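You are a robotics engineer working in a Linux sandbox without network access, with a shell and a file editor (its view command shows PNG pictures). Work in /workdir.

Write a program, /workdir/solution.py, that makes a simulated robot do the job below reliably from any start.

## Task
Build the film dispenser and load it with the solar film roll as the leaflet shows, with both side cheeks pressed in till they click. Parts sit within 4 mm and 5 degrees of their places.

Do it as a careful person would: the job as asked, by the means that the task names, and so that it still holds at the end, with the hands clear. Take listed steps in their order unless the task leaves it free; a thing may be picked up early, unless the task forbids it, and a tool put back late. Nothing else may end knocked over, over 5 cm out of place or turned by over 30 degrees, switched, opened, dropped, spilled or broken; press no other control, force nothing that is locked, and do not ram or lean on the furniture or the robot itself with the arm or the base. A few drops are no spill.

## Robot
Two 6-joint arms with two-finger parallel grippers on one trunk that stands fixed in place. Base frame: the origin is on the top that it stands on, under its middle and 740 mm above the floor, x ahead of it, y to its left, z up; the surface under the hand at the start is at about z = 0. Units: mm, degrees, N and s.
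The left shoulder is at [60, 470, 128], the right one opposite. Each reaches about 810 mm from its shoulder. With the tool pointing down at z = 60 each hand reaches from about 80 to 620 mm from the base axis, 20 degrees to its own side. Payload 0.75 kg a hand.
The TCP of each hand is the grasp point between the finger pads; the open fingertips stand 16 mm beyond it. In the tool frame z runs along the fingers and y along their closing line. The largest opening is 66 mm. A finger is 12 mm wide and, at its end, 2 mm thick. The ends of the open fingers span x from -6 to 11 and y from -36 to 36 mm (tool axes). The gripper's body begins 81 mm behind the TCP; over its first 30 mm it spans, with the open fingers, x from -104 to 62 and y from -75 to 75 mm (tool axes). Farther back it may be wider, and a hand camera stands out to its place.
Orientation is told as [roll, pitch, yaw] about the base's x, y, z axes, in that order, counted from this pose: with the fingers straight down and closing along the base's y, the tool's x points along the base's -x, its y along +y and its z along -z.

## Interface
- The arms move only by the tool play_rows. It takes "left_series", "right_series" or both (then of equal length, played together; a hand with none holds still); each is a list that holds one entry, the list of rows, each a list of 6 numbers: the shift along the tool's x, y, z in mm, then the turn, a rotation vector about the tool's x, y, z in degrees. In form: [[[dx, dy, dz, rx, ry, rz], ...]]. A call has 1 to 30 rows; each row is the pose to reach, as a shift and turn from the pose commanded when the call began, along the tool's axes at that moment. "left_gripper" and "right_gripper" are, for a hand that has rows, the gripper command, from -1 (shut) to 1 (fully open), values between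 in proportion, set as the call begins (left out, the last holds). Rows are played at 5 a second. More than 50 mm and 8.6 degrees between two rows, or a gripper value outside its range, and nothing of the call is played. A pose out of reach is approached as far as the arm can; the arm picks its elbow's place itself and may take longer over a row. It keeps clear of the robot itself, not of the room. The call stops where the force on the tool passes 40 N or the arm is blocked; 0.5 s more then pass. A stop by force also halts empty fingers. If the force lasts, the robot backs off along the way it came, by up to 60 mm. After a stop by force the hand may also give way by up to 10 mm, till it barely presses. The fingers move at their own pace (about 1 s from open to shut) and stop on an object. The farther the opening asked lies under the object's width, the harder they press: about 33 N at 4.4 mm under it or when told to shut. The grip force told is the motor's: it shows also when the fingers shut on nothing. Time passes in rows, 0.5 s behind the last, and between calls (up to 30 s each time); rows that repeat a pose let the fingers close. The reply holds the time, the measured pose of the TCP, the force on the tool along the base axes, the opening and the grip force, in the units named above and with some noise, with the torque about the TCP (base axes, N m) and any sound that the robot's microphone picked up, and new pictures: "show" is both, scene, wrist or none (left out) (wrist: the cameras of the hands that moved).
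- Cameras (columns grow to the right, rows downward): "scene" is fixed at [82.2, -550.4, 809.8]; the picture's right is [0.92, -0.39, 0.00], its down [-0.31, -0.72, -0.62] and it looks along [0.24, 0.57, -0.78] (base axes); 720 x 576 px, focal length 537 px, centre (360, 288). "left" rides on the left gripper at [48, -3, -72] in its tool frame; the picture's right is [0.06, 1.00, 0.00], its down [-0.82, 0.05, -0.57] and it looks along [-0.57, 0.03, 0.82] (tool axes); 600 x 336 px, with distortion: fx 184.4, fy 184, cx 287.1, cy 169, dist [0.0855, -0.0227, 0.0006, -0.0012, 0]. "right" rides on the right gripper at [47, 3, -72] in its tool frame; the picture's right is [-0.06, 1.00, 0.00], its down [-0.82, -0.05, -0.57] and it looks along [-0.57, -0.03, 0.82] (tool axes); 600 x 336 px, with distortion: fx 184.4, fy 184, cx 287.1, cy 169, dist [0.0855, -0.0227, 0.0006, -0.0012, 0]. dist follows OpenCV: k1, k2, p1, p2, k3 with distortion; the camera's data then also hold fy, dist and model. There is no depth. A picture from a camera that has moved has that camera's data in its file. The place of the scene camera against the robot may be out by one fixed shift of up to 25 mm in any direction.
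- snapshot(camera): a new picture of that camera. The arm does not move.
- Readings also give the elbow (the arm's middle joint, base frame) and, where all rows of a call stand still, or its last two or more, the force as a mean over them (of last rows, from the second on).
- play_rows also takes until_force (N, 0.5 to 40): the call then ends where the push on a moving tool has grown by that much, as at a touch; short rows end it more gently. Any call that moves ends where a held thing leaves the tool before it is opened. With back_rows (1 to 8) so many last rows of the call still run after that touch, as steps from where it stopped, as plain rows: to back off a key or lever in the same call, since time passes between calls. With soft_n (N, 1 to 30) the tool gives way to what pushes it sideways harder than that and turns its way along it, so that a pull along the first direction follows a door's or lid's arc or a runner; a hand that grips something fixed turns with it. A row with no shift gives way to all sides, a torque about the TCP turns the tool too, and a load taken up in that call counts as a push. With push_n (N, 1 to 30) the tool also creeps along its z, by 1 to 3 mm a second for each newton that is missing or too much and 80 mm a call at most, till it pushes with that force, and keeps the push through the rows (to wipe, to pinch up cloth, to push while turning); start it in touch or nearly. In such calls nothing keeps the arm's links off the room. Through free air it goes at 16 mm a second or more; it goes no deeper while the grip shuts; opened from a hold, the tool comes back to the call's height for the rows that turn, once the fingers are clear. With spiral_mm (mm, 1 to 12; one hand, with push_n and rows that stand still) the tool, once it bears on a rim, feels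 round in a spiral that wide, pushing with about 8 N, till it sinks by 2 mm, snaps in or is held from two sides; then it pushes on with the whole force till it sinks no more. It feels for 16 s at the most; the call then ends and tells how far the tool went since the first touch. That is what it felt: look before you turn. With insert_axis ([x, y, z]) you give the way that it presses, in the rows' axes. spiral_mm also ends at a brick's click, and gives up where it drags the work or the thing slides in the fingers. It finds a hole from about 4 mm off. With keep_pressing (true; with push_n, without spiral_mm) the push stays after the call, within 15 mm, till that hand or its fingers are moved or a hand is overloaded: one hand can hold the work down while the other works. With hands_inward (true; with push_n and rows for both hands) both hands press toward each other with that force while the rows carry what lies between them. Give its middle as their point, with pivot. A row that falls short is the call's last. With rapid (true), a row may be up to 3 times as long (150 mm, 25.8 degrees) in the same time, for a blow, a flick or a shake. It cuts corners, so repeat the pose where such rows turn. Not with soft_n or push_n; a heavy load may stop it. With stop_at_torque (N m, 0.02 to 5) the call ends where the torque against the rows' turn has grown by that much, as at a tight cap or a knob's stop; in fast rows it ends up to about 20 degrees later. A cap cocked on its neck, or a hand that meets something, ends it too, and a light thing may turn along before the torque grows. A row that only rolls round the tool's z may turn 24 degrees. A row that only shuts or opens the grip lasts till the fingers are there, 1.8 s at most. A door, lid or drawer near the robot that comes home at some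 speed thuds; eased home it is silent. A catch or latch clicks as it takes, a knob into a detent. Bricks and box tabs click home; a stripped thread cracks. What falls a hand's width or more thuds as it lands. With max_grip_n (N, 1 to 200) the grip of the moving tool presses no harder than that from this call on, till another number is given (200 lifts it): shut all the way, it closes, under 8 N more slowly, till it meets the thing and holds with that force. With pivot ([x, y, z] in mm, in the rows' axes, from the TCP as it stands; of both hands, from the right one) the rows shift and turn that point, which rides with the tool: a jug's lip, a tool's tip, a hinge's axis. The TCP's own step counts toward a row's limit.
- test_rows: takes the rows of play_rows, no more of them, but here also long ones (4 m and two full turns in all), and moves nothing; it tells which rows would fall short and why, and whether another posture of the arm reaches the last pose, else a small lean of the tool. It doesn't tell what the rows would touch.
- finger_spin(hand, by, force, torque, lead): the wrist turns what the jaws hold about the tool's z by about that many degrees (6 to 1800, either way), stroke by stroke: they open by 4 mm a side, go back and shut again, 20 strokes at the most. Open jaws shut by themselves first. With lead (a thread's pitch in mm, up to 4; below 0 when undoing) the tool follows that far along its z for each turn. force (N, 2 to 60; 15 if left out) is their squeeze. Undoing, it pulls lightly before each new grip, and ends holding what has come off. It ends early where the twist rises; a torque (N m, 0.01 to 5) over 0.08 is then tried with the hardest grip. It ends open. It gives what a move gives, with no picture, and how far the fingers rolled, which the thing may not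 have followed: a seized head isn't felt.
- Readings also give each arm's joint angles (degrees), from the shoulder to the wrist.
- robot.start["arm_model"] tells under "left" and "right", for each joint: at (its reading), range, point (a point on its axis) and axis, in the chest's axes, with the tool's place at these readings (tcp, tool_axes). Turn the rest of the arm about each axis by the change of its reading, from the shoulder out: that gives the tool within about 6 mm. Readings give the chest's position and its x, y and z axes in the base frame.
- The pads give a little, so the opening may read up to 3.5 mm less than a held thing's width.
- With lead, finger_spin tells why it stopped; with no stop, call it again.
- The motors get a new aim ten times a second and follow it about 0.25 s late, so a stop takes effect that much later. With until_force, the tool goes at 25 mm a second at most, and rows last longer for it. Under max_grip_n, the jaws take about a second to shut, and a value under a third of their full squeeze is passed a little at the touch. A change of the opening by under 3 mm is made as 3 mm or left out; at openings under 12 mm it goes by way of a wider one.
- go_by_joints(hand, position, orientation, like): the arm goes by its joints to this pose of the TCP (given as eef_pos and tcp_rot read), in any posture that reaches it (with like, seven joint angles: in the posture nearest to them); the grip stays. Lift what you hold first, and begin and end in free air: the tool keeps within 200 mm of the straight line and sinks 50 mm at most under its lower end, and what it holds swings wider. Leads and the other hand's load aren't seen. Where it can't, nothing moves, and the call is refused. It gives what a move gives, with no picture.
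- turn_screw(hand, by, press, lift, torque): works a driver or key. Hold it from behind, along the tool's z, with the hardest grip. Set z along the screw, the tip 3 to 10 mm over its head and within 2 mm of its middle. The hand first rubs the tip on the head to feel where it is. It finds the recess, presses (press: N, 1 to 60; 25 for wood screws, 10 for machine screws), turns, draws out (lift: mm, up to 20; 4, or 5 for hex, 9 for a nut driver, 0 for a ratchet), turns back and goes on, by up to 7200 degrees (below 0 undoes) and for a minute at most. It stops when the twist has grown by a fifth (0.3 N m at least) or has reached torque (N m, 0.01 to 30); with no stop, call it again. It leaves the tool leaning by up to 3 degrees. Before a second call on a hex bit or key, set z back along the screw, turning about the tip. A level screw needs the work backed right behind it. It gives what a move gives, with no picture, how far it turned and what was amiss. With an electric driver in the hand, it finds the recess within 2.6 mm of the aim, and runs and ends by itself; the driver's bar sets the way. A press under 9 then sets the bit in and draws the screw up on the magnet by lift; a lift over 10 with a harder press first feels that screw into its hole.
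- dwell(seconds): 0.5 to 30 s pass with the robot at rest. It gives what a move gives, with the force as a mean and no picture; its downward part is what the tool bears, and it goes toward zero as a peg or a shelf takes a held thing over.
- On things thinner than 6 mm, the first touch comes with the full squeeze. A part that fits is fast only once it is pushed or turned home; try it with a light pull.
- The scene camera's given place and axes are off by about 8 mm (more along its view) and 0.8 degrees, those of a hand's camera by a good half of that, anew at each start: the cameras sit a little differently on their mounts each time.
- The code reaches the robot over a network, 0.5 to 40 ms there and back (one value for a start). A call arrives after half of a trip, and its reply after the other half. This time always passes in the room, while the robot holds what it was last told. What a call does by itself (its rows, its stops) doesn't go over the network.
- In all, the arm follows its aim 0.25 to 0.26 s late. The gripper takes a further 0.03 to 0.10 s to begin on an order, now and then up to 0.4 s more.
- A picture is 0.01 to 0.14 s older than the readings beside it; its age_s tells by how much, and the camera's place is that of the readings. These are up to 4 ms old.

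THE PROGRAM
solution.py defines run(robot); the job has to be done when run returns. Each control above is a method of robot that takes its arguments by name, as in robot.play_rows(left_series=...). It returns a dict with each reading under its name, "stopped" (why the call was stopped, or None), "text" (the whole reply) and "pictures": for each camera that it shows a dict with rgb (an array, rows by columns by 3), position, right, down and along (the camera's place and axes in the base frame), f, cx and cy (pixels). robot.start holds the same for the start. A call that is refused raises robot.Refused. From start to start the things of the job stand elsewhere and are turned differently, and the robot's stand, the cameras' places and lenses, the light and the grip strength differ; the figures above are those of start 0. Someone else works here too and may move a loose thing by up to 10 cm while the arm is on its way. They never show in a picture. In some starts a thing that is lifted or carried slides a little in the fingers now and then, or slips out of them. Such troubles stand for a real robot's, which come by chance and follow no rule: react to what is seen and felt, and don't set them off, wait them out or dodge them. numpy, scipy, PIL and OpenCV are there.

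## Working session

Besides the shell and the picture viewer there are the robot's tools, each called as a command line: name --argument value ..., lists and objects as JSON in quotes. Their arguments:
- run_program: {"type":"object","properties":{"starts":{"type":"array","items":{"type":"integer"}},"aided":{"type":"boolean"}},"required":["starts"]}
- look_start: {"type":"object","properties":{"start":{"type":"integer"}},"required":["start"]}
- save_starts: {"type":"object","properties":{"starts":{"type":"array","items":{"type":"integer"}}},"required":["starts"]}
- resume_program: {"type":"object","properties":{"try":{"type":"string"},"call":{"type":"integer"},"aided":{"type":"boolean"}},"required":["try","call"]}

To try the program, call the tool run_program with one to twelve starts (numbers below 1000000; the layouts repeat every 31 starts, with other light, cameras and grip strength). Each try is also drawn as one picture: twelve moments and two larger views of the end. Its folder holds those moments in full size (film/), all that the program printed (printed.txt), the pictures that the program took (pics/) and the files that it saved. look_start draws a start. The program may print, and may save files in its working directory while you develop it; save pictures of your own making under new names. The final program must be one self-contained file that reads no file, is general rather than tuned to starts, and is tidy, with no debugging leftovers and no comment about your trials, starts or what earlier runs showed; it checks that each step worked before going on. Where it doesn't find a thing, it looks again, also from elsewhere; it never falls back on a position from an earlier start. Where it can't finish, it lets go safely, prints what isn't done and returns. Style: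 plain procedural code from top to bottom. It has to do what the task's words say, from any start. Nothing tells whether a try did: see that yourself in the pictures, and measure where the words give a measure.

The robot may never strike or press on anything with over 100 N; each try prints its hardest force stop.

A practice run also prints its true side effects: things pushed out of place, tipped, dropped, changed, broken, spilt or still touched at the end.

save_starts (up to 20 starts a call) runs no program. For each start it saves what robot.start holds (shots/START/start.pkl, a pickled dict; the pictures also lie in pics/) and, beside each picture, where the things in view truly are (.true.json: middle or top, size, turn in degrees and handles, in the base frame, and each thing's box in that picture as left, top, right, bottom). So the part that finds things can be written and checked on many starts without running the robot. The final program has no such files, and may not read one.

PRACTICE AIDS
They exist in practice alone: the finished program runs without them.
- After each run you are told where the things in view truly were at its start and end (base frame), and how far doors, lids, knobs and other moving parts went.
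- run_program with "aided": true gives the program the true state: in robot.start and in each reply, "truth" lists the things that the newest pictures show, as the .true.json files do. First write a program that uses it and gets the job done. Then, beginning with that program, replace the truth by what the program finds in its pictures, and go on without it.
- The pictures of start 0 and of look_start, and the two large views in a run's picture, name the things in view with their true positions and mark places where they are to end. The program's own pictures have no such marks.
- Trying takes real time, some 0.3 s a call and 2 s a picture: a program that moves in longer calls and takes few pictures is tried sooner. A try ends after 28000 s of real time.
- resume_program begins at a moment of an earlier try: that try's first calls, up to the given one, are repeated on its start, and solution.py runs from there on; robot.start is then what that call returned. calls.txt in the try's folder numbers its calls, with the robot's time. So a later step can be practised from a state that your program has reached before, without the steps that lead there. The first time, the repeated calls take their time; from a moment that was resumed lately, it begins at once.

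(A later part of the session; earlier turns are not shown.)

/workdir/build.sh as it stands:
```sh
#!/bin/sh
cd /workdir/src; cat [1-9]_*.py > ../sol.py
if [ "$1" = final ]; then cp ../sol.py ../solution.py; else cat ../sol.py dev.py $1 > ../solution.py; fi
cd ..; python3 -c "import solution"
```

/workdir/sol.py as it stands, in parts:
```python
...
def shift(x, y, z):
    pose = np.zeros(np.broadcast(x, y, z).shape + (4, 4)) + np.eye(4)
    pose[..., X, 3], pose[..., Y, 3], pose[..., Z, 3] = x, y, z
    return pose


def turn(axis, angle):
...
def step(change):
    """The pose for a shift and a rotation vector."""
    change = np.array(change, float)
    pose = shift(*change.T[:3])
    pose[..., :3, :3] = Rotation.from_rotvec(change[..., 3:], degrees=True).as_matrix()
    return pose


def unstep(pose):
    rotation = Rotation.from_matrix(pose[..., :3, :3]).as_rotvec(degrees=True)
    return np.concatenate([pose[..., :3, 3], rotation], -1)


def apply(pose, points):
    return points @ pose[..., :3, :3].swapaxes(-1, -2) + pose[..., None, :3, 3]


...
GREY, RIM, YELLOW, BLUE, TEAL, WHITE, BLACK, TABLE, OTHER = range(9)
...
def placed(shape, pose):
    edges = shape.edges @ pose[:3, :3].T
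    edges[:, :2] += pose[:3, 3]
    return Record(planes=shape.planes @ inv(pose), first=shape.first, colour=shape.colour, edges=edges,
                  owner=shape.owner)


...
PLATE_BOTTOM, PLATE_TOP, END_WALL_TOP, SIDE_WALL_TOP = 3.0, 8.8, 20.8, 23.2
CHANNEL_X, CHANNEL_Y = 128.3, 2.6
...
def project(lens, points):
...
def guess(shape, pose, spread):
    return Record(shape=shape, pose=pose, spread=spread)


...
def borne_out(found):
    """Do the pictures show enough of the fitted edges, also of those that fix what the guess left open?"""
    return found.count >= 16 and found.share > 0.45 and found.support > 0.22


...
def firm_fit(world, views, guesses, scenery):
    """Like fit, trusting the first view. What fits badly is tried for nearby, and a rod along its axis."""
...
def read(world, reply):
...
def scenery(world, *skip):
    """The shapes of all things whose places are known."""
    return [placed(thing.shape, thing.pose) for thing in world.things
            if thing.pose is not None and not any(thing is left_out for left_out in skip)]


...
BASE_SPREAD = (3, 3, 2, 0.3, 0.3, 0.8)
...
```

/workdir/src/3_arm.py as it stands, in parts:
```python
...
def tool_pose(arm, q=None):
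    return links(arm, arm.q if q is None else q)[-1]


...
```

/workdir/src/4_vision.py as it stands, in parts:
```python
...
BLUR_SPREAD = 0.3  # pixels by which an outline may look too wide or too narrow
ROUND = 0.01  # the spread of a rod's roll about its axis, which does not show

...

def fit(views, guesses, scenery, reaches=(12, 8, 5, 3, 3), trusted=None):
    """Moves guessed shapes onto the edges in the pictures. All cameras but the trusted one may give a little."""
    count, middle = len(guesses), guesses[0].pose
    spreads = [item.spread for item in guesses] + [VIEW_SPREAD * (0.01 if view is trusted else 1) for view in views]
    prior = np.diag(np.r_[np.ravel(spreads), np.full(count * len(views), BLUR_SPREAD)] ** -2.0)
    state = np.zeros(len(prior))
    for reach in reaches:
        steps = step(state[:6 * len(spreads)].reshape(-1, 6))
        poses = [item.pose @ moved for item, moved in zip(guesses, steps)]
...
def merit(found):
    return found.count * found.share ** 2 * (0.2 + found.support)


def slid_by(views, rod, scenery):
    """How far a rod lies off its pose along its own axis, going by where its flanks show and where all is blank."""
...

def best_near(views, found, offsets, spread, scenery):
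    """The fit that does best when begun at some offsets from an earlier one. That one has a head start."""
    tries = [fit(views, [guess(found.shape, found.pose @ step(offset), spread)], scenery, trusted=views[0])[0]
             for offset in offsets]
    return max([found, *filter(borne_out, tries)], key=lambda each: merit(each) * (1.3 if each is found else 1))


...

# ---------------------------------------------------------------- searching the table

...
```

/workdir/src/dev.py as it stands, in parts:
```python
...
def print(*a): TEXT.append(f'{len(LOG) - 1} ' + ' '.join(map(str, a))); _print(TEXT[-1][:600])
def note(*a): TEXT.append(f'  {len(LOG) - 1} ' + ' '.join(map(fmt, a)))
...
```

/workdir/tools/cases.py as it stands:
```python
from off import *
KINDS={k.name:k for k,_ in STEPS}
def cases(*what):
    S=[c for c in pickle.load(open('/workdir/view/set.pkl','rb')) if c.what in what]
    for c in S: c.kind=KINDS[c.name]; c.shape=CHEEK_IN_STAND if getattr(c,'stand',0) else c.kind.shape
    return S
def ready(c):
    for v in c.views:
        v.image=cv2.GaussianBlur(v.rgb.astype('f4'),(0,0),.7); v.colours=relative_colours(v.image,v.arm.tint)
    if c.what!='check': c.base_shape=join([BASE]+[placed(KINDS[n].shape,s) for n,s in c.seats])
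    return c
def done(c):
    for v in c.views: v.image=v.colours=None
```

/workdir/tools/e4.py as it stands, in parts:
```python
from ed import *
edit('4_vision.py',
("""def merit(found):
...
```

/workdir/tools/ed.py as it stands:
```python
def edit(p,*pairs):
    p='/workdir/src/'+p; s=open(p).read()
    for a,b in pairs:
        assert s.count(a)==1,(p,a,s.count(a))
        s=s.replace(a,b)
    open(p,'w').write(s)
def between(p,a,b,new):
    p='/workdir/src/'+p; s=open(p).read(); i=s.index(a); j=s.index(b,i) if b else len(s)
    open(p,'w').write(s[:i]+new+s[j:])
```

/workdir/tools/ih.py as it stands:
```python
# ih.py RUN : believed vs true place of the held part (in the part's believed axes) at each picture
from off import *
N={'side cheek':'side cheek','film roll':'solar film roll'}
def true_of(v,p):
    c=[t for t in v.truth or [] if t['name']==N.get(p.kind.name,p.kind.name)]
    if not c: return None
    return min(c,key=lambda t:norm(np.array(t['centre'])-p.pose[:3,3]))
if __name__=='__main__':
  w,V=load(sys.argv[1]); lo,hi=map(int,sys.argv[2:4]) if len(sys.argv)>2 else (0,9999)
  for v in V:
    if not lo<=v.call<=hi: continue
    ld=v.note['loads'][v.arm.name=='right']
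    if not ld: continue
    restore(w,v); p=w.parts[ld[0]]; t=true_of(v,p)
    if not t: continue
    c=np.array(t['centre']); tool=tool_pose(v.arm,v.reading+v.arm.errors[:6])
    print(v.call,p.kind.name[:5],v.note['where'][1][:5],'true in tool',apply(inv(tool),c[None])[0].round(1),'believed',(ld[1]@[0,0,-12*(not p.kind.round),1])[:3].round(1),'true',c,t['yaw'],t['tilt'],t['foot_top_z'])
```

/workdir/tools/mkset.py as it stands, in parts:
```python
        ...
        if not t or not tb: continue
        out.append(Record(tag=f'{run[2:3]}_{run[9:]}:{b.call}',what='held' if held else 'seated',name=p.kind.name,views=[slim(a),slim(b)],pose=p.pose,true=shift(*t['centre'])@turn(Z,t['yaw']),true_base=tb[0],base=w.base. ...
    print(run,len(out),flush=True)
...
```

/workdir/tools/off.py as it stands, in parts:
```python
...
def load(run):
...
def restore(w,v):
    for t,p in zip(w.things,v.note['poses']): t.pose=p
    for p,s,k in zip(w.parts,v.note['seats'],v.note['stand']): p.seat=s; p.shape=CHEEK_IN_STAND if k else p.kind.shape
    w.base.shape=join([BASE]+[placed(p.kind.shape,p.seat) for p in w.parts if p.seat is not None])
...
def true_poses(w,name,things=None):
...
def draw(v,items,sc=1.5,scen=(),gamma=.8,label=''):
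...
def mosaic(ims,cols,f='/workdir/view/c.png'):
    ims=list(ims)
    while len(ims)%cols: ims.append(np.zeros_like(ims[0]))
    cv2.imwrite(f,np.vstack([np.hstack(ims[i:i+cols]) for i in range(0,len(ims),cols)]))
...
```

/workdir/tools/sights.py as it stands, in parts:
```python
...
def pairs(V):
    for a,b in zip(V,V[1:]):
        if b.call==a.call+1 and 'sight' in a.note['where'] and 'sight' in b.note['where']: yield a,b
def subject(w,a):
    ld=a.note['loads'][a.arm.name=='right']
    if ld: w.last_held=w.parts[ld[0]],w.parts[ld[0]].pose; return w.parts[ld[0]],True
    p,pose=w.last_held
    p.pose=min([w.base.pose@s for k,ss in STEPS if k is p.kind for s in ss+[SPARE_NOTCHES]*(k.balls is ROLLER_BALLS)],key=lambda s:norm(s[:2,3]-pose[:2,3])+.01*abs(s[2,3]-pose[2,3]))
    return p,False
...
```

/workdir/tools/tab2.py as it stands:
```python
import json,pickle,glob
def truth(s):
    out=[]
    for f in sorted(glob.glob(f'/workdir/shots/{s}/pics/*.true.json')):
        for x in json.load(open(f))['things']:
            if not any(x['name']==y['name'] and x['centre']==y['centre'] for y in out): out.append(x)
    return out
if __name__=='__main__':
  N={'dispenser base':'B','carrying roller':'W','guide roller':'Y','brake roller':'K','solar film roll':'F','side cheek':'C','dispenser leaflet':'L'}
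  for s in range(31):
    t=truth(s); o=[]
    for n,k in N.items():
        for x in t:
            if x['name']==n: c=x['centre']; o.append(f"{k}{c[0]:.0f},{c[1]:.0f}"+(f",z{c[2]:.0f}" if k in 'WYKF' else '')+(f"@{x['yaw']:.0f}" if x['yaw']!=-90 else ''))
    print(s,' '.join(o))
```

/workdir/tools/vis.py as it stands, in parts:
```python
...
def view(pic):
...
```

View /workdir/view/c.png

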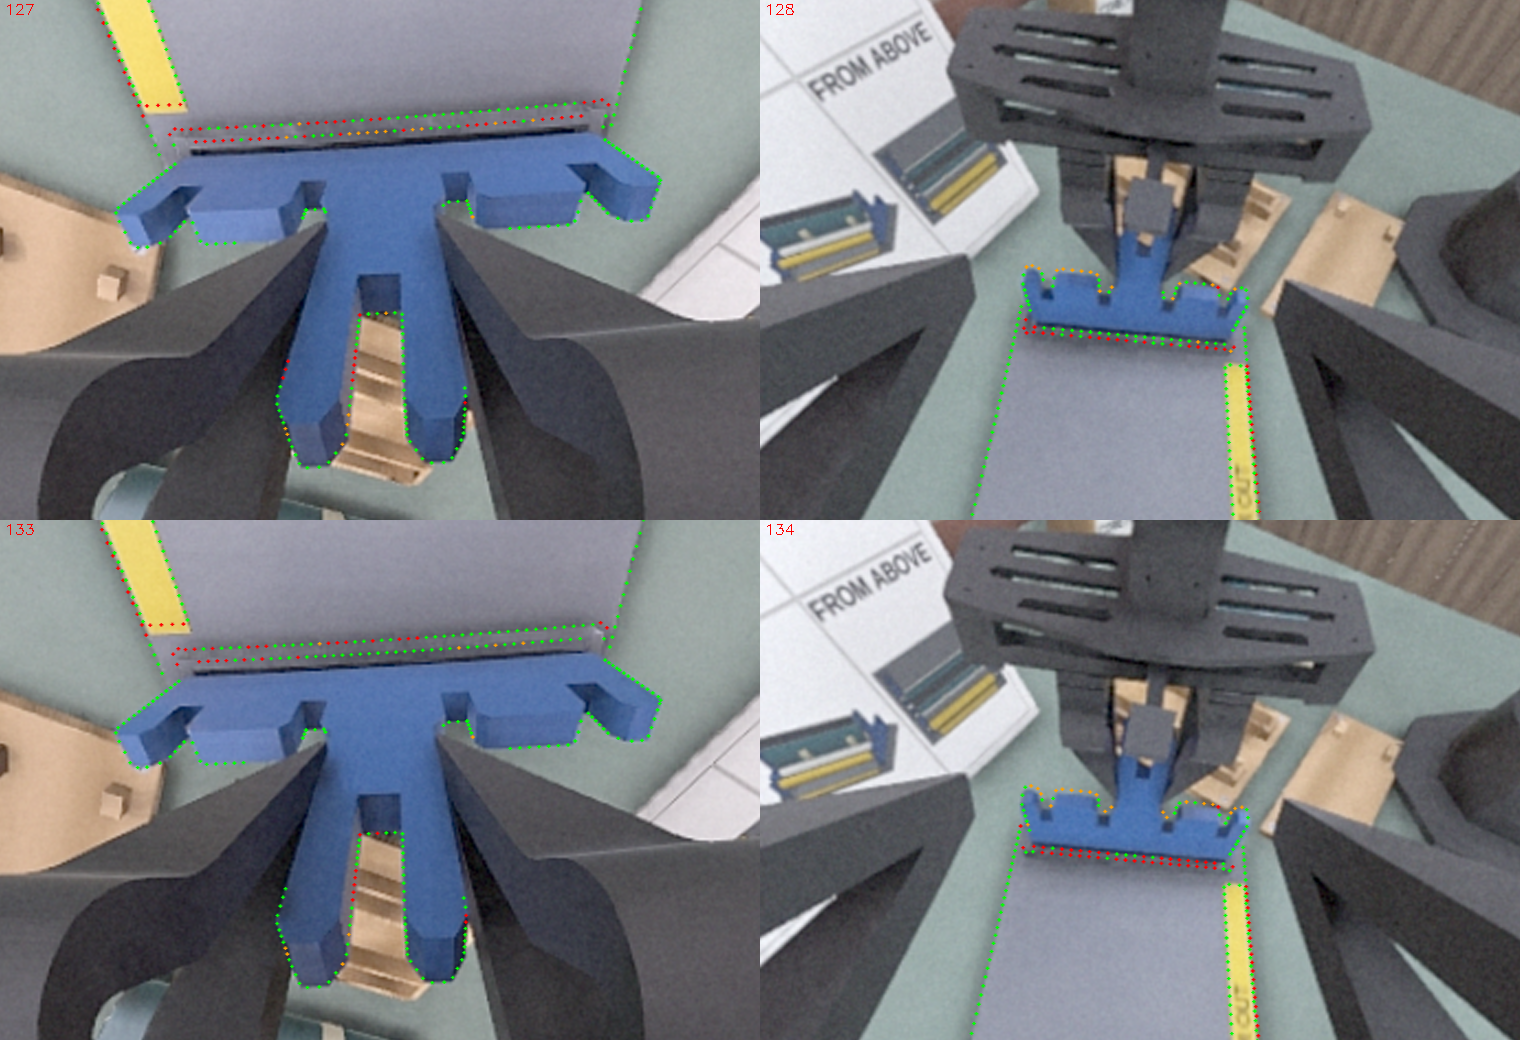

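```bash
cd /workdir/tools; cat > mkset2.py <<'EOF'
# mkset2.py RUN.. : cache the two-view sights of cheeks, with true poses
from sights import *
from ih import true_of
import copy
out=[]
def slim(v):
    u=copy.copy(v); u.arm=Record(name=v.arm.name,finger_margin=1.5,tint=v.arm.tint); u.note=None; u.truth=None; u.image=None; u.colours=None; return u
for run in sys.argv[1:]:
    w,V=load(run); n=0; last=None
    for a,b in pairs(V):
        restore(w,b); p,held=subject(w,a)
        if p.kind.round or a.truth is None: continue
        if held and p is not last: grip0=a.note['loads'][a.arm.name=='right'][1]; base0=w.base.pose; n=0
        last=p if held else None; n+=1
        if n>8 and held: continue
        t=true_of(a,p) or true_of(b,p); tb=true_poses(w,'base',a.truth+b.truth)
        if not t or not tb: continue
        pose=tool_pose(a.arm,a.reading+a.arm.errors[:6])@grip0 if held and run=='016_start22' else p.pose
        out.append(Record(tag=f'{run[2:3]}_{run[9:]}:{b.call}',what='held' if held else 'seated',name=p.kind.name,views=[slim(a),slim(b)],pose=pose,true=shift(*t['centre'])@turn(Z,t['yaw']),true_base=tb[0],base=w.base.pose,seats=[(q.kind.name,q.seat) for q in w.parts if q.seat is not None],scen=scenery(w,p,w.base)))
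    print(run,len(out),end='; ',flush=True)
pickle.dump(out,open('/workdir/view/set2.pkl','wb'))
EOF
./py mkset2.py $(cd ../runs; ls -d 015_* 016_*); sed -i "s#def cases(\*what):#def cases(*what,f='set'):#; s#'/workdir/view/set.pkl'#f'/workdir/view/{f}.pkl'#" cases.py
cat > t10.py <<'EOF'
# t10.py step [kick..] : cheek sights, error of the cheek's middle relative to the base
from cases import *
from multiprocessing import Pool
KICKS={'0':((0,0,0,0,0,0),(0,0,0)),'b+':((0,0,0,0,0,0),(3,1,0)),'b-':((0,0,0,0,0,0),(-3,-1,0)),'s':((2,0,-7,0,0,0),(0,0,0)),'p+':((0,0,-2,0,7,0),(1,0,0)),'p-':((-2,0,-3,0,-7,0),(0,0,0)),'P':((0,0,-5,0,15,0),(0,0,0)),'r':((0,0,0,4,0,0),(0,0,0))}
def job(i):
    c=ready(S[i]); out=[]; w=Record(random=np.random.default_rng(i)); t=time.process_time()
    for k in K:
        d,e=KICKS[k]; sp=c.kind.spread_in_hand if c.what=='held' else (1.5,4,4,2,2,2)
        f,g=firm_fit(w,c.views,[guess(c.shape,c.pose@step(d),sp),guess(c.base_shape,c.base@shift(*e),BASE_SPREAD)],c.scen)
        tb=c.true_base@turn(Z,unstep(inv(c.true_base)@g.pose)[5]); e=(inv(g.pose)@f.pose@shift(0,0,-12))[:3,3]-(inv(tb)@c.true)[:3,3]
        out.append(np.r_[borne_out(f) and borne_out(g),f.share,g.share,e,(inv(g.pose)@f.pose@shift(0,0,-72))[0,3]])
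    done(c); return c.tag,c.what,np.array(out),time.process_time()-t
K=sys.argv[2:] or ['0']; S=cases('held','seated',f='set2')[::int(sys.argv[1])]
with Pool(2) as P: R=P.map(job,range(len(S)),2)
A=np.array([r[2] for r in R]); b=A[...,0]>0; ok=(abs(A[...,3])<1.9)&(abs(A[...,4])<3)&(abs(A[...,5])<3.5)&(abs(A[...,6]-A[:,:1,6])<1.5)
print(len(R),K,'ok',(ok&b).mean(0),'silent wrong',(~ok&b).mean(0),'x err',np.percentile(abs(A[:,0,3]),[50,90,99]),'shares',np.percentile(A[:,0,1:3],[1,10,50],axis=0).T.ravel(),'cpu',round(np.mean([r[3] for r in R])/len(K),2))
for i,k in np.argwhere(~(ok&b))[:28]: print(R[i][0],R[i][1],K[k],A[i,k].round(2))
EOF
time ./py t10.py 1
```

```text
015_start0 10; 015_start1 17; 015_start10 23; 015_start11 30; 015_start3 38; 015_start30 46; 015_start4 55; 015_start5 68; 015_start6 80; 015_start7 94; 015_start8 103; 015_start9 110; 016_start13 121; 016_start14 131; 016_start16 146; 016_start17 155; 016_start18 165; 016_start19 178; 016_start2 187; 016_start20 194; 016_start22 202; 016_start3 210; 210 ['0'] ok [0.92] silent wrong [0.07] x err [0.48 1.57 4.35] shares [0.49 0.75 0.88 0.64 0.68 0.83] cpu 0.53
5_5:141 held 0 [  1.     0.94   0.72   2.85  -0.37   0.72 129.82]
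5_5:147 held 0 [  1.     0.93   0.73   4.37  -1.37   0.43 128.33]
5_7:90 held 0 [   1.      0.65    0.58    1.82   -3.02    3.65 -128.38]
5_8:112 seated 0 [   1.      0.94    0.73   -2.42   -0.68    1.43 -129.45]
6_13:128 held 0 [  1.     0.91   0.65   4.     0.76  -0.42 130.36]
6_13:134 held 0 [  1.     0.94   0.65   4.4    0.15   0.46 129.5 ]
6_16:161 held 0 [  1.     0.89   0.67   4.21   0.38  -0.23 130.47]
6_16:167 held 0 [  1.     0.88   0.7    4.43   0.59   0.2  129.05]
6_18:142 held 0 [  1.     0.79   0.96   0.01   3.52   0.49 128.55]
6_18:152 held 0 [  1.     0.87   0.93   0.86   3.26   0.34 129.19]
6_22:85 held 0 [   0.      0.47    0.95    2.48    1.      1.   -123.5 ]
6_22:103 held 0 [   0.      0.48    0.92    2.07    0.16    1.19 -124.62]
6_22:115 held 0 [   0.      0.49    0.91    2.47    0.38    1.27 -126.3 ]
6_22:127 held 0 [   1.      0.51    0.97    2.35   -0.41    0.72 -126.31]
6_22:133 held 0 [   1.      0.52    0.94    2.31    0.48    1.2  -127.19]
6_22:137 held 0 [   1.      0.75    0.8     2.31   -0.03    1.26 -128.24]
6_22:154 held 0 [   1.      0.61    0.93    2.6     0.15    1.66 -129.64]
real	1m5.744s
user	2m4.759s
sys	0m2.205s
```

```bash
cd /workdir/tools; cat > /tmp/e3.py <<'EOF'
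from ed import *
edit('4_vision.py', ('def fit(views, guesses, scenery, reaches=(12, 8, 5, 3, 3), trusted=None):', 'def fit(views, guesses, scenery, reaches=WIDE, trusted=None):'),
('''ROUND = 0.01 ''','''WIDE, CLOSE = (12, 8, 5, 3, 3), (4, 3, 3)  # pixels within which the rounds of a fit look for edges
ROUND = 0.01 '''))
between('4_vision.py', 'def best_near(', '# ---------------------------------------------------------------- searching', '''def best_of(views, found, starts, spread, scenery, reaches):
    """The fit that does best from some other starting poses, unless an earlier one does nearly as well."""
    tries = [fit(views, [guess(found.shape, start, spread)], scenery, reaches, views[0])[0] for start in starts]
    return max([found, *filter(borne_out, tries)], key=lambda each: merit(each) * (1.2 if each is found else 1))


def firm_fit(world, views, guesses, scenery):
    """Like fit, trusting the first view. Edges that lie side by side mislead, so several starts are tried."""
    best = fit(views, guesses, scenery, WIDE, views[0])
    for k, item in enumerate(guesses):
        others = scenery + [placed(found.shape, found.pose) for found in best if found is not best[k]]
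        spread = np.array(item.spread)
        best[k] = best_of(views, best[k], item.pose @ shift((-3.5, 0, 3.5), 0, 0), spread, others, CLOSE)
        if not borne_out(best[k]):
            offsets = world.random.normal(0, spread, (12, 6)) * np.linspace(0, 6, 12)[:, None]
            best[k] = best_of(views, best[k], item.pose @ step(offsets), 3 * spread, others, WIDE)
        if best[k].share < 0.7:
            offsets = world.random.normal(0, spread, (8, 6))
            best[k] = best_of(views, best[k], best[k].pose @ step(offsets), spread, others, CLOSE)
        if spread[3] == ROUND:
            slid = slid_by(views, best[k], others)
            if slid or best[k].support < 0.6:
                starts = best[k].pose @ shift(slid + np.arange(-26, 27, 13), 0, 0)
                best[k] = best_of(views, best[k], starts, (5, *spread[1:]), others, WIDE)
    return fit(views, [guess(item.shape, found.pose, item.spread) for item, found in zip(guesses, best)], scenery,
               CLOSE, views[0])


''')
EOF
./py /tmp/e3.py; ../build.sh; time ./py t10.py 1
```

```text
210 ['0'] ok [0.93] silent wrong [0.07] x err [0.5  1.39 4.44] shares [0.7  0.8  0.88 0.65 0.7  0.83] cpu 1.65
5_4:155 seated 0 [  1.     0.96   0.68   1.96  -1.14  -0.3  129.54]
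5_5:147 held 0 [  1.     0.92   0.72   4.53  -1.7    0.28 128.39]
5_5:184 seated 0 [  1.     0.95   0.68   2.75  -0.79  -0.08 129.76]
5_8:112 seated 0 [   1.      0.94    0.75   -2.61   -0.66    1.63 -129.66]
5_8:157 seated 0 [  1.     0.94   0.7    1.98   0.51   0.01 129.8 ]
6_13:134 held 0 [  1.     0.94   0.65   4.45   0.06   0.4  129.53]
6_16:155 held 0 [  1.     0.87   0.68   3.84   0.58  -0.11 131.51]
6_16:161 held 0 [  1.     0.89   0.7    4.27   0.37  -0.32 130.45]
6_16:167 held 0 [  1.     0.88   0.7    4.42   0.44   0.19 129.05]
6_16:192 held 0 [  1.     0.92   0.7    4.23   0.31  -0.3  130.62]
6_18:142 held 0 [  1.     0.79   0.96   0.08   3.6    0.46 128.57]
6_18:152 held 0 [  1.     0.88   0.93   0.92   3.33   0.29 129.21]
6_19:91 held 0 [  1.     0.88   0.61   4.69  -0.98  -0.02 128.93]
6_20:147 seated 0 [  1.     0.95   0.67   1.94   1.1    0.58 130.11]
real	3m5.171s
user	5m59.414s
sys	0m2.375s
```

```bash
cd /workdir/tools; cat > t11.py <<'EOF'
# t11.py tag.. : holder's view near the channel; left raw, right with the base drawn where the truth says
from cases import *
S={c.tag:c for c in cases('held','seated',f='set2')}; ims=[]
for tag in sys.argv[1:]:
    c=ready(S[tag]); v=c.views[0]
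    f,g=fit(c.views,[guess(c.shape,c.pose,c.kind.spread_in_hand),guess(c.base_shape,c.base,BASE_SPREAD)],c.scen,CLOSE,v)
    tb=c.true_base@turn(Z,unstep(inv(c.true_base)@g.pose)[5]); e=(inv(g.pose)@f.pose@shift(0,0,-12))[:3,3]-(inv(tb)@c.true)[:3,3]
    for dx in (0,-2,2,-4,4):
        h,=fit(c.views,[guess(c.base_shape,g.pose@shift(e[0]+dx,0,0),BASE_SPREAD)],c.scen+[placed(f.shape,f.pose)],CLOSE,v)
        print(tag,dx,round(h.change[0]+dx,1),h.count,round(h.share,2),round(h.support,2),round(merit(h)))
        if dx==0: right=h.pose
    sc=3.2; im=draw(v,[(c.base_shape,right,c.scen+[placed(f.shape,f.pose)])],sc,gamma=1); raw=draw(v,[],sc,gamma=1)
    u=(project(v.lens,apply(inv(v.camera),(f.pose@shift(0,0,-85))[None,:3,3]))[0]*sc).astype(int); W,H=800,250
    x=np.clip(u[0]-W//2,0,im.shape[1]-W); y=np.clip(u[1]-H//2-20,0,im.shape[0]-H); ims+=[raw[y:y+H,x:x+W],im[y:y+H,x:x+W]]
mosaic(ims,2)
EOF
./py t11.py 6_13:134 6_16:167 5_5:147 6_19:91 5_8:112
```

```text
6_13:134 0 -0.8 192 0.63 0.21 31
6_13:134 -2 -4.4 248 0.7 0.47 82
6_13:134 2 -0.8 192 0.63 0.21 31
6_13:134 -4 -4.4 249 0.7 0.49 85
6_13:134 4 -0.7 192 0.63 0.21 31
6_16:167 0 -0.7 164 0.57 0.18 21
6_16:167 -2 -4.4 235 0.71 0.51 85
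6_16:167 2 -0.7 163 0.57 0.16 19
6_16:167 -4 -4.4 237 0.72 0.53 90
6_16:167 4 -0.7 164 0.57 0.18 21
5_5:147 0 -3.7 219 0.72 0.63 95
5_5:147 -2 -4.3 249 0.74 0.68 120
5_5:147 2 -3.2 211 0.7 0.54 76
5_5:147 -4 -4.4 257 0.75 0.69 127
5_5:147 4 -1.4 189 0.62 0.31 38
6_19:91 0 -0.8 151 0.63 0.36 34
6_19:91 -2 -0.8 152 0.64 0.36 35
6_19:91 2 -0.8 151 0.63 0.36 34
6_19:91 -4 -4.3 180 0.64 0.49 51
6_19:91 4 -0.7 150 0.63 0.35 33
5_8:112 0 1.5 123 0.73 0.7 60
5_8:112 -2 1.2 123 0.73 0.7 60
5_8:112 2 2.0 121 0.72 0.69 57
5_8:112 -4 0.7 124 0.73 0.71 61
5_8:112 4 2.4 122 0.73 0.71 60
```

View /workdir/view/c.png

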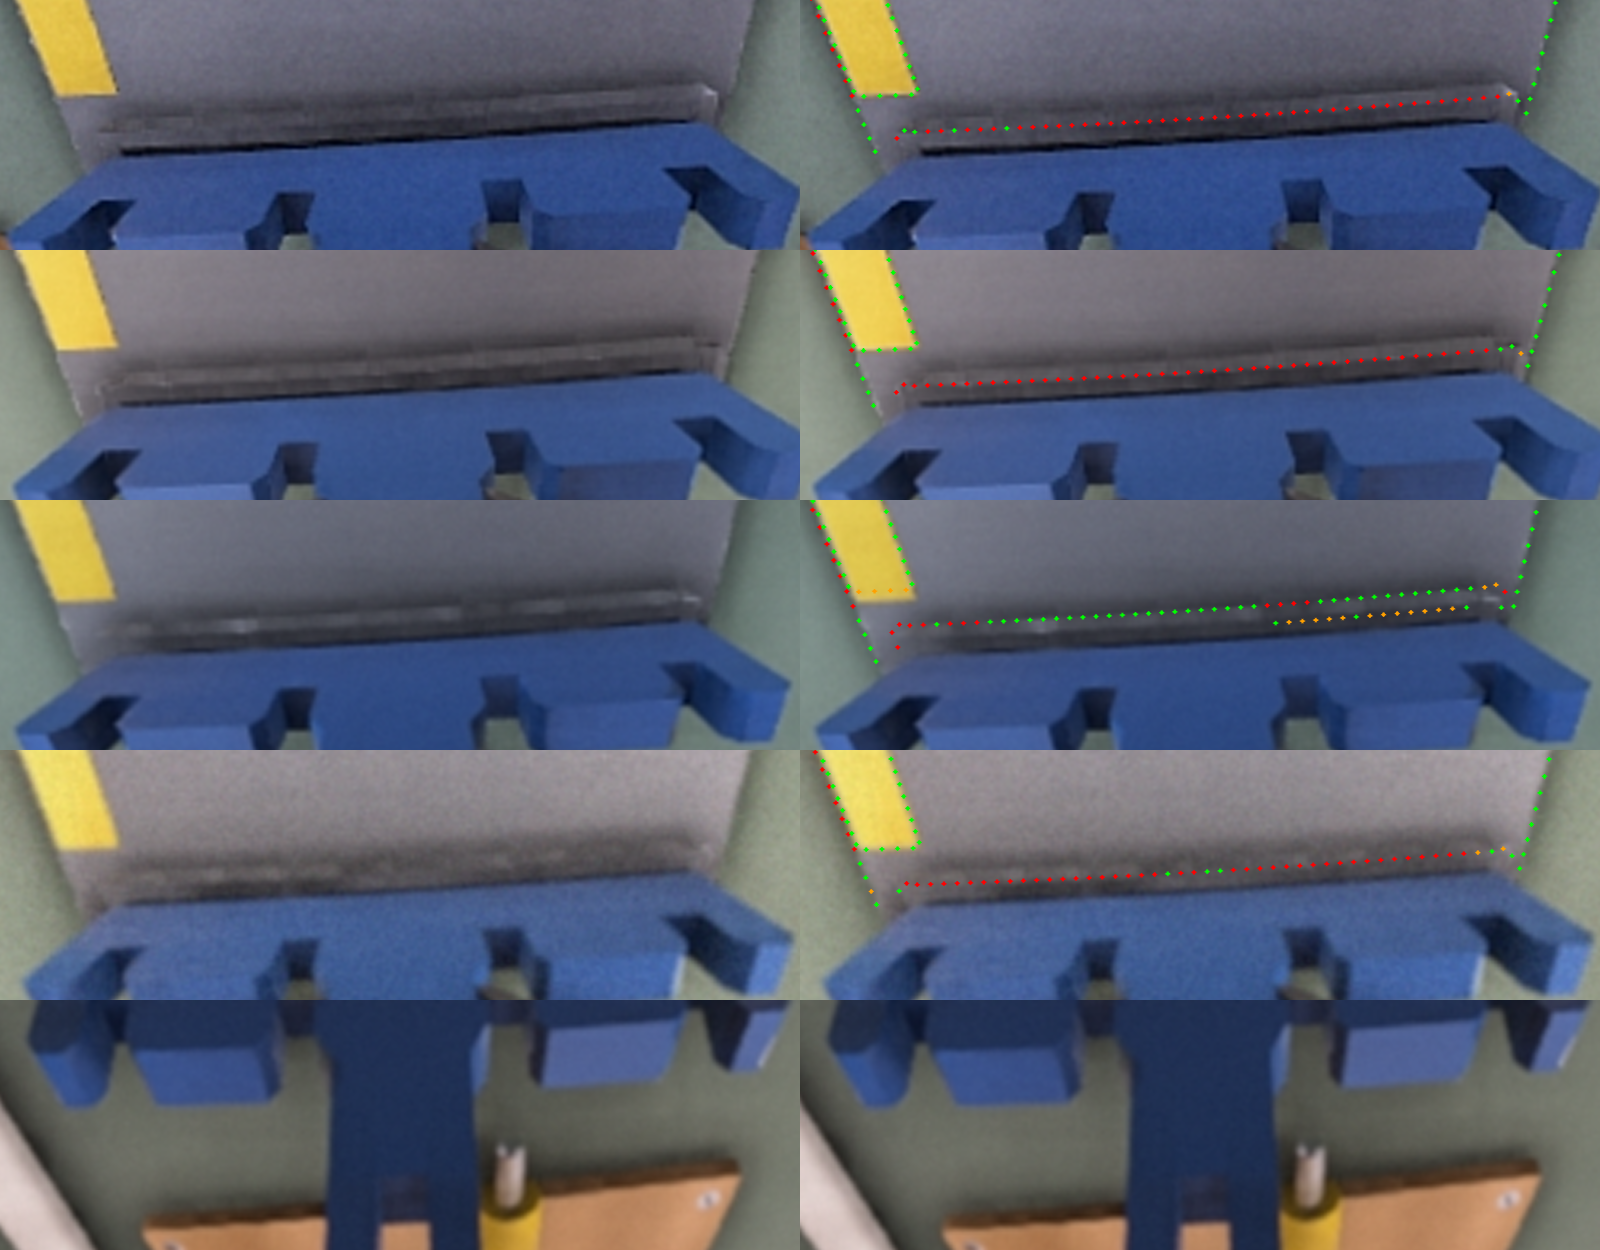

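```bash
cd /workdir/tools; cat > t12.py <<'EOF'
# t12.py : variants of the rim's edges; plain close/wide fits of all cheek sights
from cases import *
from multiprocessing import Pool
import sol
_outline=sol.outline; MODE=[0]
def outline2(view,shape,pose,scenery,gap=4):
    e=_outline(view,shape,pose,scenery,gap); m=MODE[0]; rim=e.colour==RIM
    if not rim.any() or m=='as is': return e
    off=abs(abs(e.points[:,0])-CHANNEL_X); longs=abs(e.points[:,1]-CHANNEL_Y)<75
    keep=~rim|{'none':False,'inner':(off<8)&(abs(e.points[:,1]-CHANNEL_Y)<77),'ends':~longs,'inner+ends':(off<8)|~longs,'thin':np.arange(len(rim))%4==0,'silh':e.beside<0}[m]
    return Record(**{k:v[keep] for k,v in vars(e).items()})
sol.outline=outline2
MODES=['as is','none','inner','ends','inner+ends','thin']
def job(i):
    c=ready(S[i]); out=[]
    for MODE[0] in MODES:
        sp=c.kind.spread_in_hand if c.what=='held' else (1.5,4,4,2,2,2)
        f,g=fit(c.views,[guess(c.shape,c.pose,sp),guess(c.base_shape,c.base,BASE_SPREAD)],c.scen,(6,4,3,3) if '_22' in c.tag else WIDE,c.views[0])
        tb=c.true_base@turn(Z,unstep(inv(c.true_base)@g.pose)[5]); e=(inv(g.pose)@f.pose@shift(0,0,-12))[:3,3]-(inv(tb)@c.true)[:3,3]
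        sx=np.sign((inv(g.pose)@f.pose)[0,3]); out.append(np.r_[g.share,g.support,e[0]*sx,e[1:],g.spread[0]])
    done(c); return c.tag,np.array(out)
S=cases('held',f='set2')[::int(sys.argv[1])]
with Pool(2) as P: R=P.map(job,range(len(S)),2)
A=np.array([r[1] for r in R])
for k,m in enumerate(MODES): print(f'{m:11}','x mean',A[:,k,2].mean().round(2),'|x|',np.percentile(abs(A[:,k,2]),[50,90,97,100]),'|y|',np.percentile(abs(A[:,k,3]),[50,90,100]),'z',np.percentile(A[:,k,4],[3,50,97]),'share',np.percentile(A[:,k,0],[1,50]),'sup',np.percentile(A[:,k,1],[1,50]),'sd',np.percentile(A[:,k,5],[50,100]))
for i in np.argsort(-abs(A[:,:,2]).max(1))[:16]: print(R[i][0],A[i,:,2].round(1))
EOF
time ./py t12.py 1
```

```text
as is       x mean 0.39 |x| [0.48 1.33 2.84 4.43] |y| [0.79 1.7  3.52] z [-0.36  0.46  1.45] share [0.64 0.85] sup [0.41 0.8 ] sd [0.15 0.53]
none        x mean 0.36 |x| [0.57 1.33 1.77 2.05] |y| [0.79 1.75 3.23] z [-0.29  0.47  1.41] share [0.75 0.85] sup [0.74 0.85] sd [0.43 0.81]
inner       x mean 0.2 |x| [0.47 1.3  1.54 4.73] |y| [0.8  1.74 3.36] z [-0.47  0.29  1.28] share [0.74 0.88] sup [0.66 0.84] sd [0.19 0.59]
ends        x mean 0.26 |x| [0.48 1.17 1.48 1.88] |y| [0.78 1.7  3.2 ] z [-0.24  0.44  1.21] share [0.74 0.84] sup [0.66 0.82] sd [0.35 0.65]
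inner+ends  x mean 0.19 |x| [0.47 1.21 1.52 4.72] |y| [0.76 1.75 3.36] z [-0.4   0.34  1.26] share [0.73 0.88] sup [0.63 0.83] sd [0.18 0.53]
thin        x mean 0.26 |x| [0.46 1.08 1.37 4.34] |y| [0.77 1.73 3.26] z [-0.38  0.39  1.43] share [0.71 0.86] sup [0.45 0.82] sd [0.22 0.59]
5_5:147 [4.4 0.9 4.7 1.  4.7 1. ]
6_16:167 [4.4 0.7 4.6 0.6 4.7 4.3]
6_13:134 [4.4 0.9 0.9 0.8 0.8 1. ]
6_16:161 [4.2 0.6 0.6 0.6 0.6 0.8]
6_13:128 [4.  0.8 0.8 0.9 0.9 1. ]
5_5:141 [2.8 0.6 0.5 0.6 0.5 0.6]
5_8:93 [0.7 2.1 0.9 1.5 0.7 0.9]
5_7:116 [-0.9 -2.  -1.4 -1.9 -1.3 -1.4]
5_7:102 [-0.6 -1.8 -1.  -1.5 -0.8 -1. ]
5_7:90 [-1.8 -1.3 -1.5 -1.5 -1.5 -1.5]
5_8:87 [1.  1.8 1.1 1.7 1.  1.1]
5_7:84 [-0.6 -1.8 -0.7 -1.7 -0.7 -1.3]
5_0:84 [1.6 0.9 1.8 0.9 1.7 1.2]
5_4:81 [0.6 1.8 0.5 1.1 0.4 0.6]
5_3:125 [1.6 0.6 1.7 0.6 1.6 0.9]
5_8:99 [0.4 1.7 0.5 1.5 0.5 0.5]
real	4m11.191s
user	8m4.169s
sys	0m2.154s
```

```bash
cd /workdir/tools; cat > en.py <<'EOF'
# en.py RUN lo hi : per call, believed foot of the held cheek in the base frame (relative to the channel), and the true centre
from off import *
from ih import true_of
w,V=load(sys.argv[1]); tb=None
for i in range(int(sys.argv[2]),int(sys.argv[3])+1):
    v=[v for v in V if v.call<=i+6][-1]; v=[u for u in V if u.call<=i][-1]; restore(w,v); n,kw,r,_=w.log[i]; read(w,r)
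    k=[k for k in (0,1) if v.note['loads'][k]][0]; a=w.arms[k]; p=w.parts[v.note['loads'][k][0]]; P=tool_pose(a)@v.note['loads'][k][1]; p.pose=P
    tb=true_poses(w,'base')[0]; tb=tb@turn(Z,unstep(inv(tb)@w.base.pose)[5]); t=true_of(Record(truth=r.get('truth')),p)
    C=apply(inv(w.base.pose)@P,np.array([[0,-75,-72],[0,75,-72.]])); sx=np.sign(C[0,0]); o=(sx*CHANNEL_X,CHANNEL_Y,PLATE_TOP)
    s=[x for x in kw if 'series' in x][0]
    print(i,s[0],len(kw[s][0]),'corners',(C-o).round(1).ravel(),'true mid',t and ((inv(tb)@[*t['centre'],1])[:3]-o-(0,0,60)).round(1),t and t['tilt'],'F',np.round(r[a.name+'_wrist_force']))
EOF
./py en.py 016_start16 86 93; ./py en.py 016_start2 121 125;  ./py en.py 016_start19 101 107; echo; ./py en.py 016_start14 97 106; grep -h "enter" ../runs/01[56]*/notes.txt | awk '{k=$1; if (k-last>2) print $3,$4,$5; last=k}' | ./py -c "
import sys,numpy as np; A=np.loadtxt(sys.stdin); print(len(A),A.mean(0),A.std(0),abs(A).max(0))"
```

```text
86 l 1 corners [  0.8  73.8  42.4   1.2 -76.1  42.9] true mid [-0.2  0.1 41.2] 1 F [-0. -0. -2.]
87 r 7 corners [ -0.7  73.3  23.1  -0.5 -76.7  23.3] true mid [-0.5 -0.9 22.2] 0 F [ 0.  1. -2.]
88 r 1 corners [ -0.7  73.8  23.1  -0.5 -76.2  23.4] true mid [-0.5 -1.  22.2] 0 F [ 0.  1. -2.]
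89 l 1 corners [ -0.8  73.8  23.3  -0.6 -76.2  23.6] true mid [-1.4 -0.7 22.2] 0 F [ 0.  0. -2.]
90 r 5 corners [ -0.2  72.6  21.5   0.1 -77.   31.4] true mid [-0.7  2.2 25.2] 3 F [ 1.  1. -1.]
91 r 6 corners [  0.3  72.1  12.1  -0.1 -77.5  22.3] true mid [-0.7  2.2 16.2] 3 F [ 0. -0. -1.]
92 r 5 corners [ -2.   78.   16.3  -1.8 -71.7  25.6] true mid [-2.3  7.8 19.2] 3 F [ 1.  2. -0.]
93 r 5 corners [ -3.2  78.1  14.7  -2.3 -71.6  24.3] true mid [-2.6  6.8 18.2] 3 F [2. 3. 2.]
121 r 1 corners [  0.5 -75.1  21.3   0.6  74.9  21.1] true mid [ 0.2 -1.4 20.2] 1 F [-1. -1. -2.]
122 l 1 corners [  0.6 -75.1  21.4   0.7  74.9  21.2] true mid [ 0.2 -1.4 20.2] 1 F [-1. -1. -1.]
123 r 5 corners [  1.4 -71.3  16.1   2.1  78.4  26.7] true mid [ 2.1 -2.1 20.2] 4 F [ 1.  2. -0.]
124 r 5 corners [  2.7 -67.5  12.    2.2  82.   24. ] true mid [ 2.2  1.1 17.2] 3 F [-0.  3.  6.]
125 r 5 corners [  2.7 -67.1  11.5   1.7  82.5  23.5] true mid [ 2.2  1.1 17.2] 2 F [1. 4. 6.]
101 r 4 corners [  1.6 -74.4  19.8   1.8  75.6  20.2] true mid [ 0.2  0.2 19.2] 0 F [ 2.  2. -1.]
102 r 1 corners [  0.7 -75.   20.3   0.9  75.   20.2] true mid [ 0.2  0.2 19.2] 0 F [-1. -2. -2.]
103 l 1 corners [  0.7 -74.9  20.4   0.9  75.1  20.3] true mid [ 0.2  0.2 19.2] 0 F [-1. -1. -2.]
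104 r 5 corners [ -3.4 -74.5  15.7  -2.9  75.2  25.8] true mid [-3.  -3.6 20.2] 4 F [-4. -4. -3.]
105 r 5 corners [ -1.9 -71.2  11.9  -1.5  78.3  23.1] true mid [-2.9 -1.6 17.2] 2 F [2. 4. 4.]
106 r 5 corners [ -3.6 -75.7  11.8  -3.7  73.9  23.5] true mid [-4.2 -5.5 17.2] 2 F [3. 6. 6.]
107 r 5 corners [ -3.5 -75.7  11.9  -3.4  73.9  23.3] true mid [-4.2 -5.5 17.2] 2 F [-0. -0.  4.]

97 r 4 corners [  1.  -75.8  24.3   1.7  74.2  24.8] true mid [ 0.8 -1.3 23.2] 0 F [-3. -6. -2.]
98 r 4 corners [  0.1 -74.7  18.5   0.2  75.3  19.3] true mid [-0.3 -0.3 18.2] 0 F [ 2.  6. -0.]
99 r 1 corners [  0.2 -74.5  17.8  -0.2  75.5  18.7] true mid [-0.3 -0.  17.2] 0 F [3. 8. 0.]
100 l 1 corners [  0.1 -74.5  17.8  -0.3  75.5  18.7] true mid [-0.3 -0.  17.2] 0 F [ 2.  8. -0.]
101 r 4 corners [  0.1 -74.4  17.7  -0.   75.2  28.2] true mid [-0.1 -4.  22.2] 4 F [ 3.  5. -1.]
102 r 5 corners [ -0.5 -72.2   7.6  -0.5  77.4  18.3] true mid [-1.2 -2.  12.2] 4 F [ 1.  4. -0.]
103 r 4 corners [  0.1 -75.3   8.2   0.1  74.3  19.4] true mid [-0.1 -5.  13.2] 4 F [-2. -2. -1.]
104 r 5 corners [ -0.4 -75.3   4.5  -0.8  74.7   5.6] true mid [-1.2 -1.   4.2] 0 F [-3. -5. -3.]
105 r 4 corners [  1.1 -75.6   2.3   0.9  74.4   2.4] true mid [-0.2 -1.   1.2] 0 F [-1. -2.  1.]
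106 r 6 corners [  0.8 -75.4   2.9   0.4  74.6   1.5] true mid [-0.3 -0.   1.2] 1 F [ 2.  5. 12.]
37 [-0.32972973  0.35405405 -0.01621622] [0.92059466 0.75465926 1.14171836] [2.5 2.  2.7]
```

```bash
cd /workdir && ls && wc -l src/* && cat build.sh
```

```text
build.sh
keep_014.py
pics
runs
shots
sol.py
solution.py
src
start0
tools
view
   64 src/1_geometry.py
  135 src/2_shapes.py
   94 src/3_arm.py
  357 src/4_vision.py
  227 src/5_motion.py
  221 src/6_survey.py
  238 src/7_job.py
   77 src/9_run.py
   44 src/dev.py
   23 src/x_probe.py
 1480 total
#!/bin/sh
cd /workdir/src; cat [1-9]_*.py > ../sol.py
if [ "$1" = final ]; then cp ../sol.py ../solution.py; else cat ../sol.py dev.py $1 > ../solution.py; fi
cd ..; python3 -c "import solution"
```

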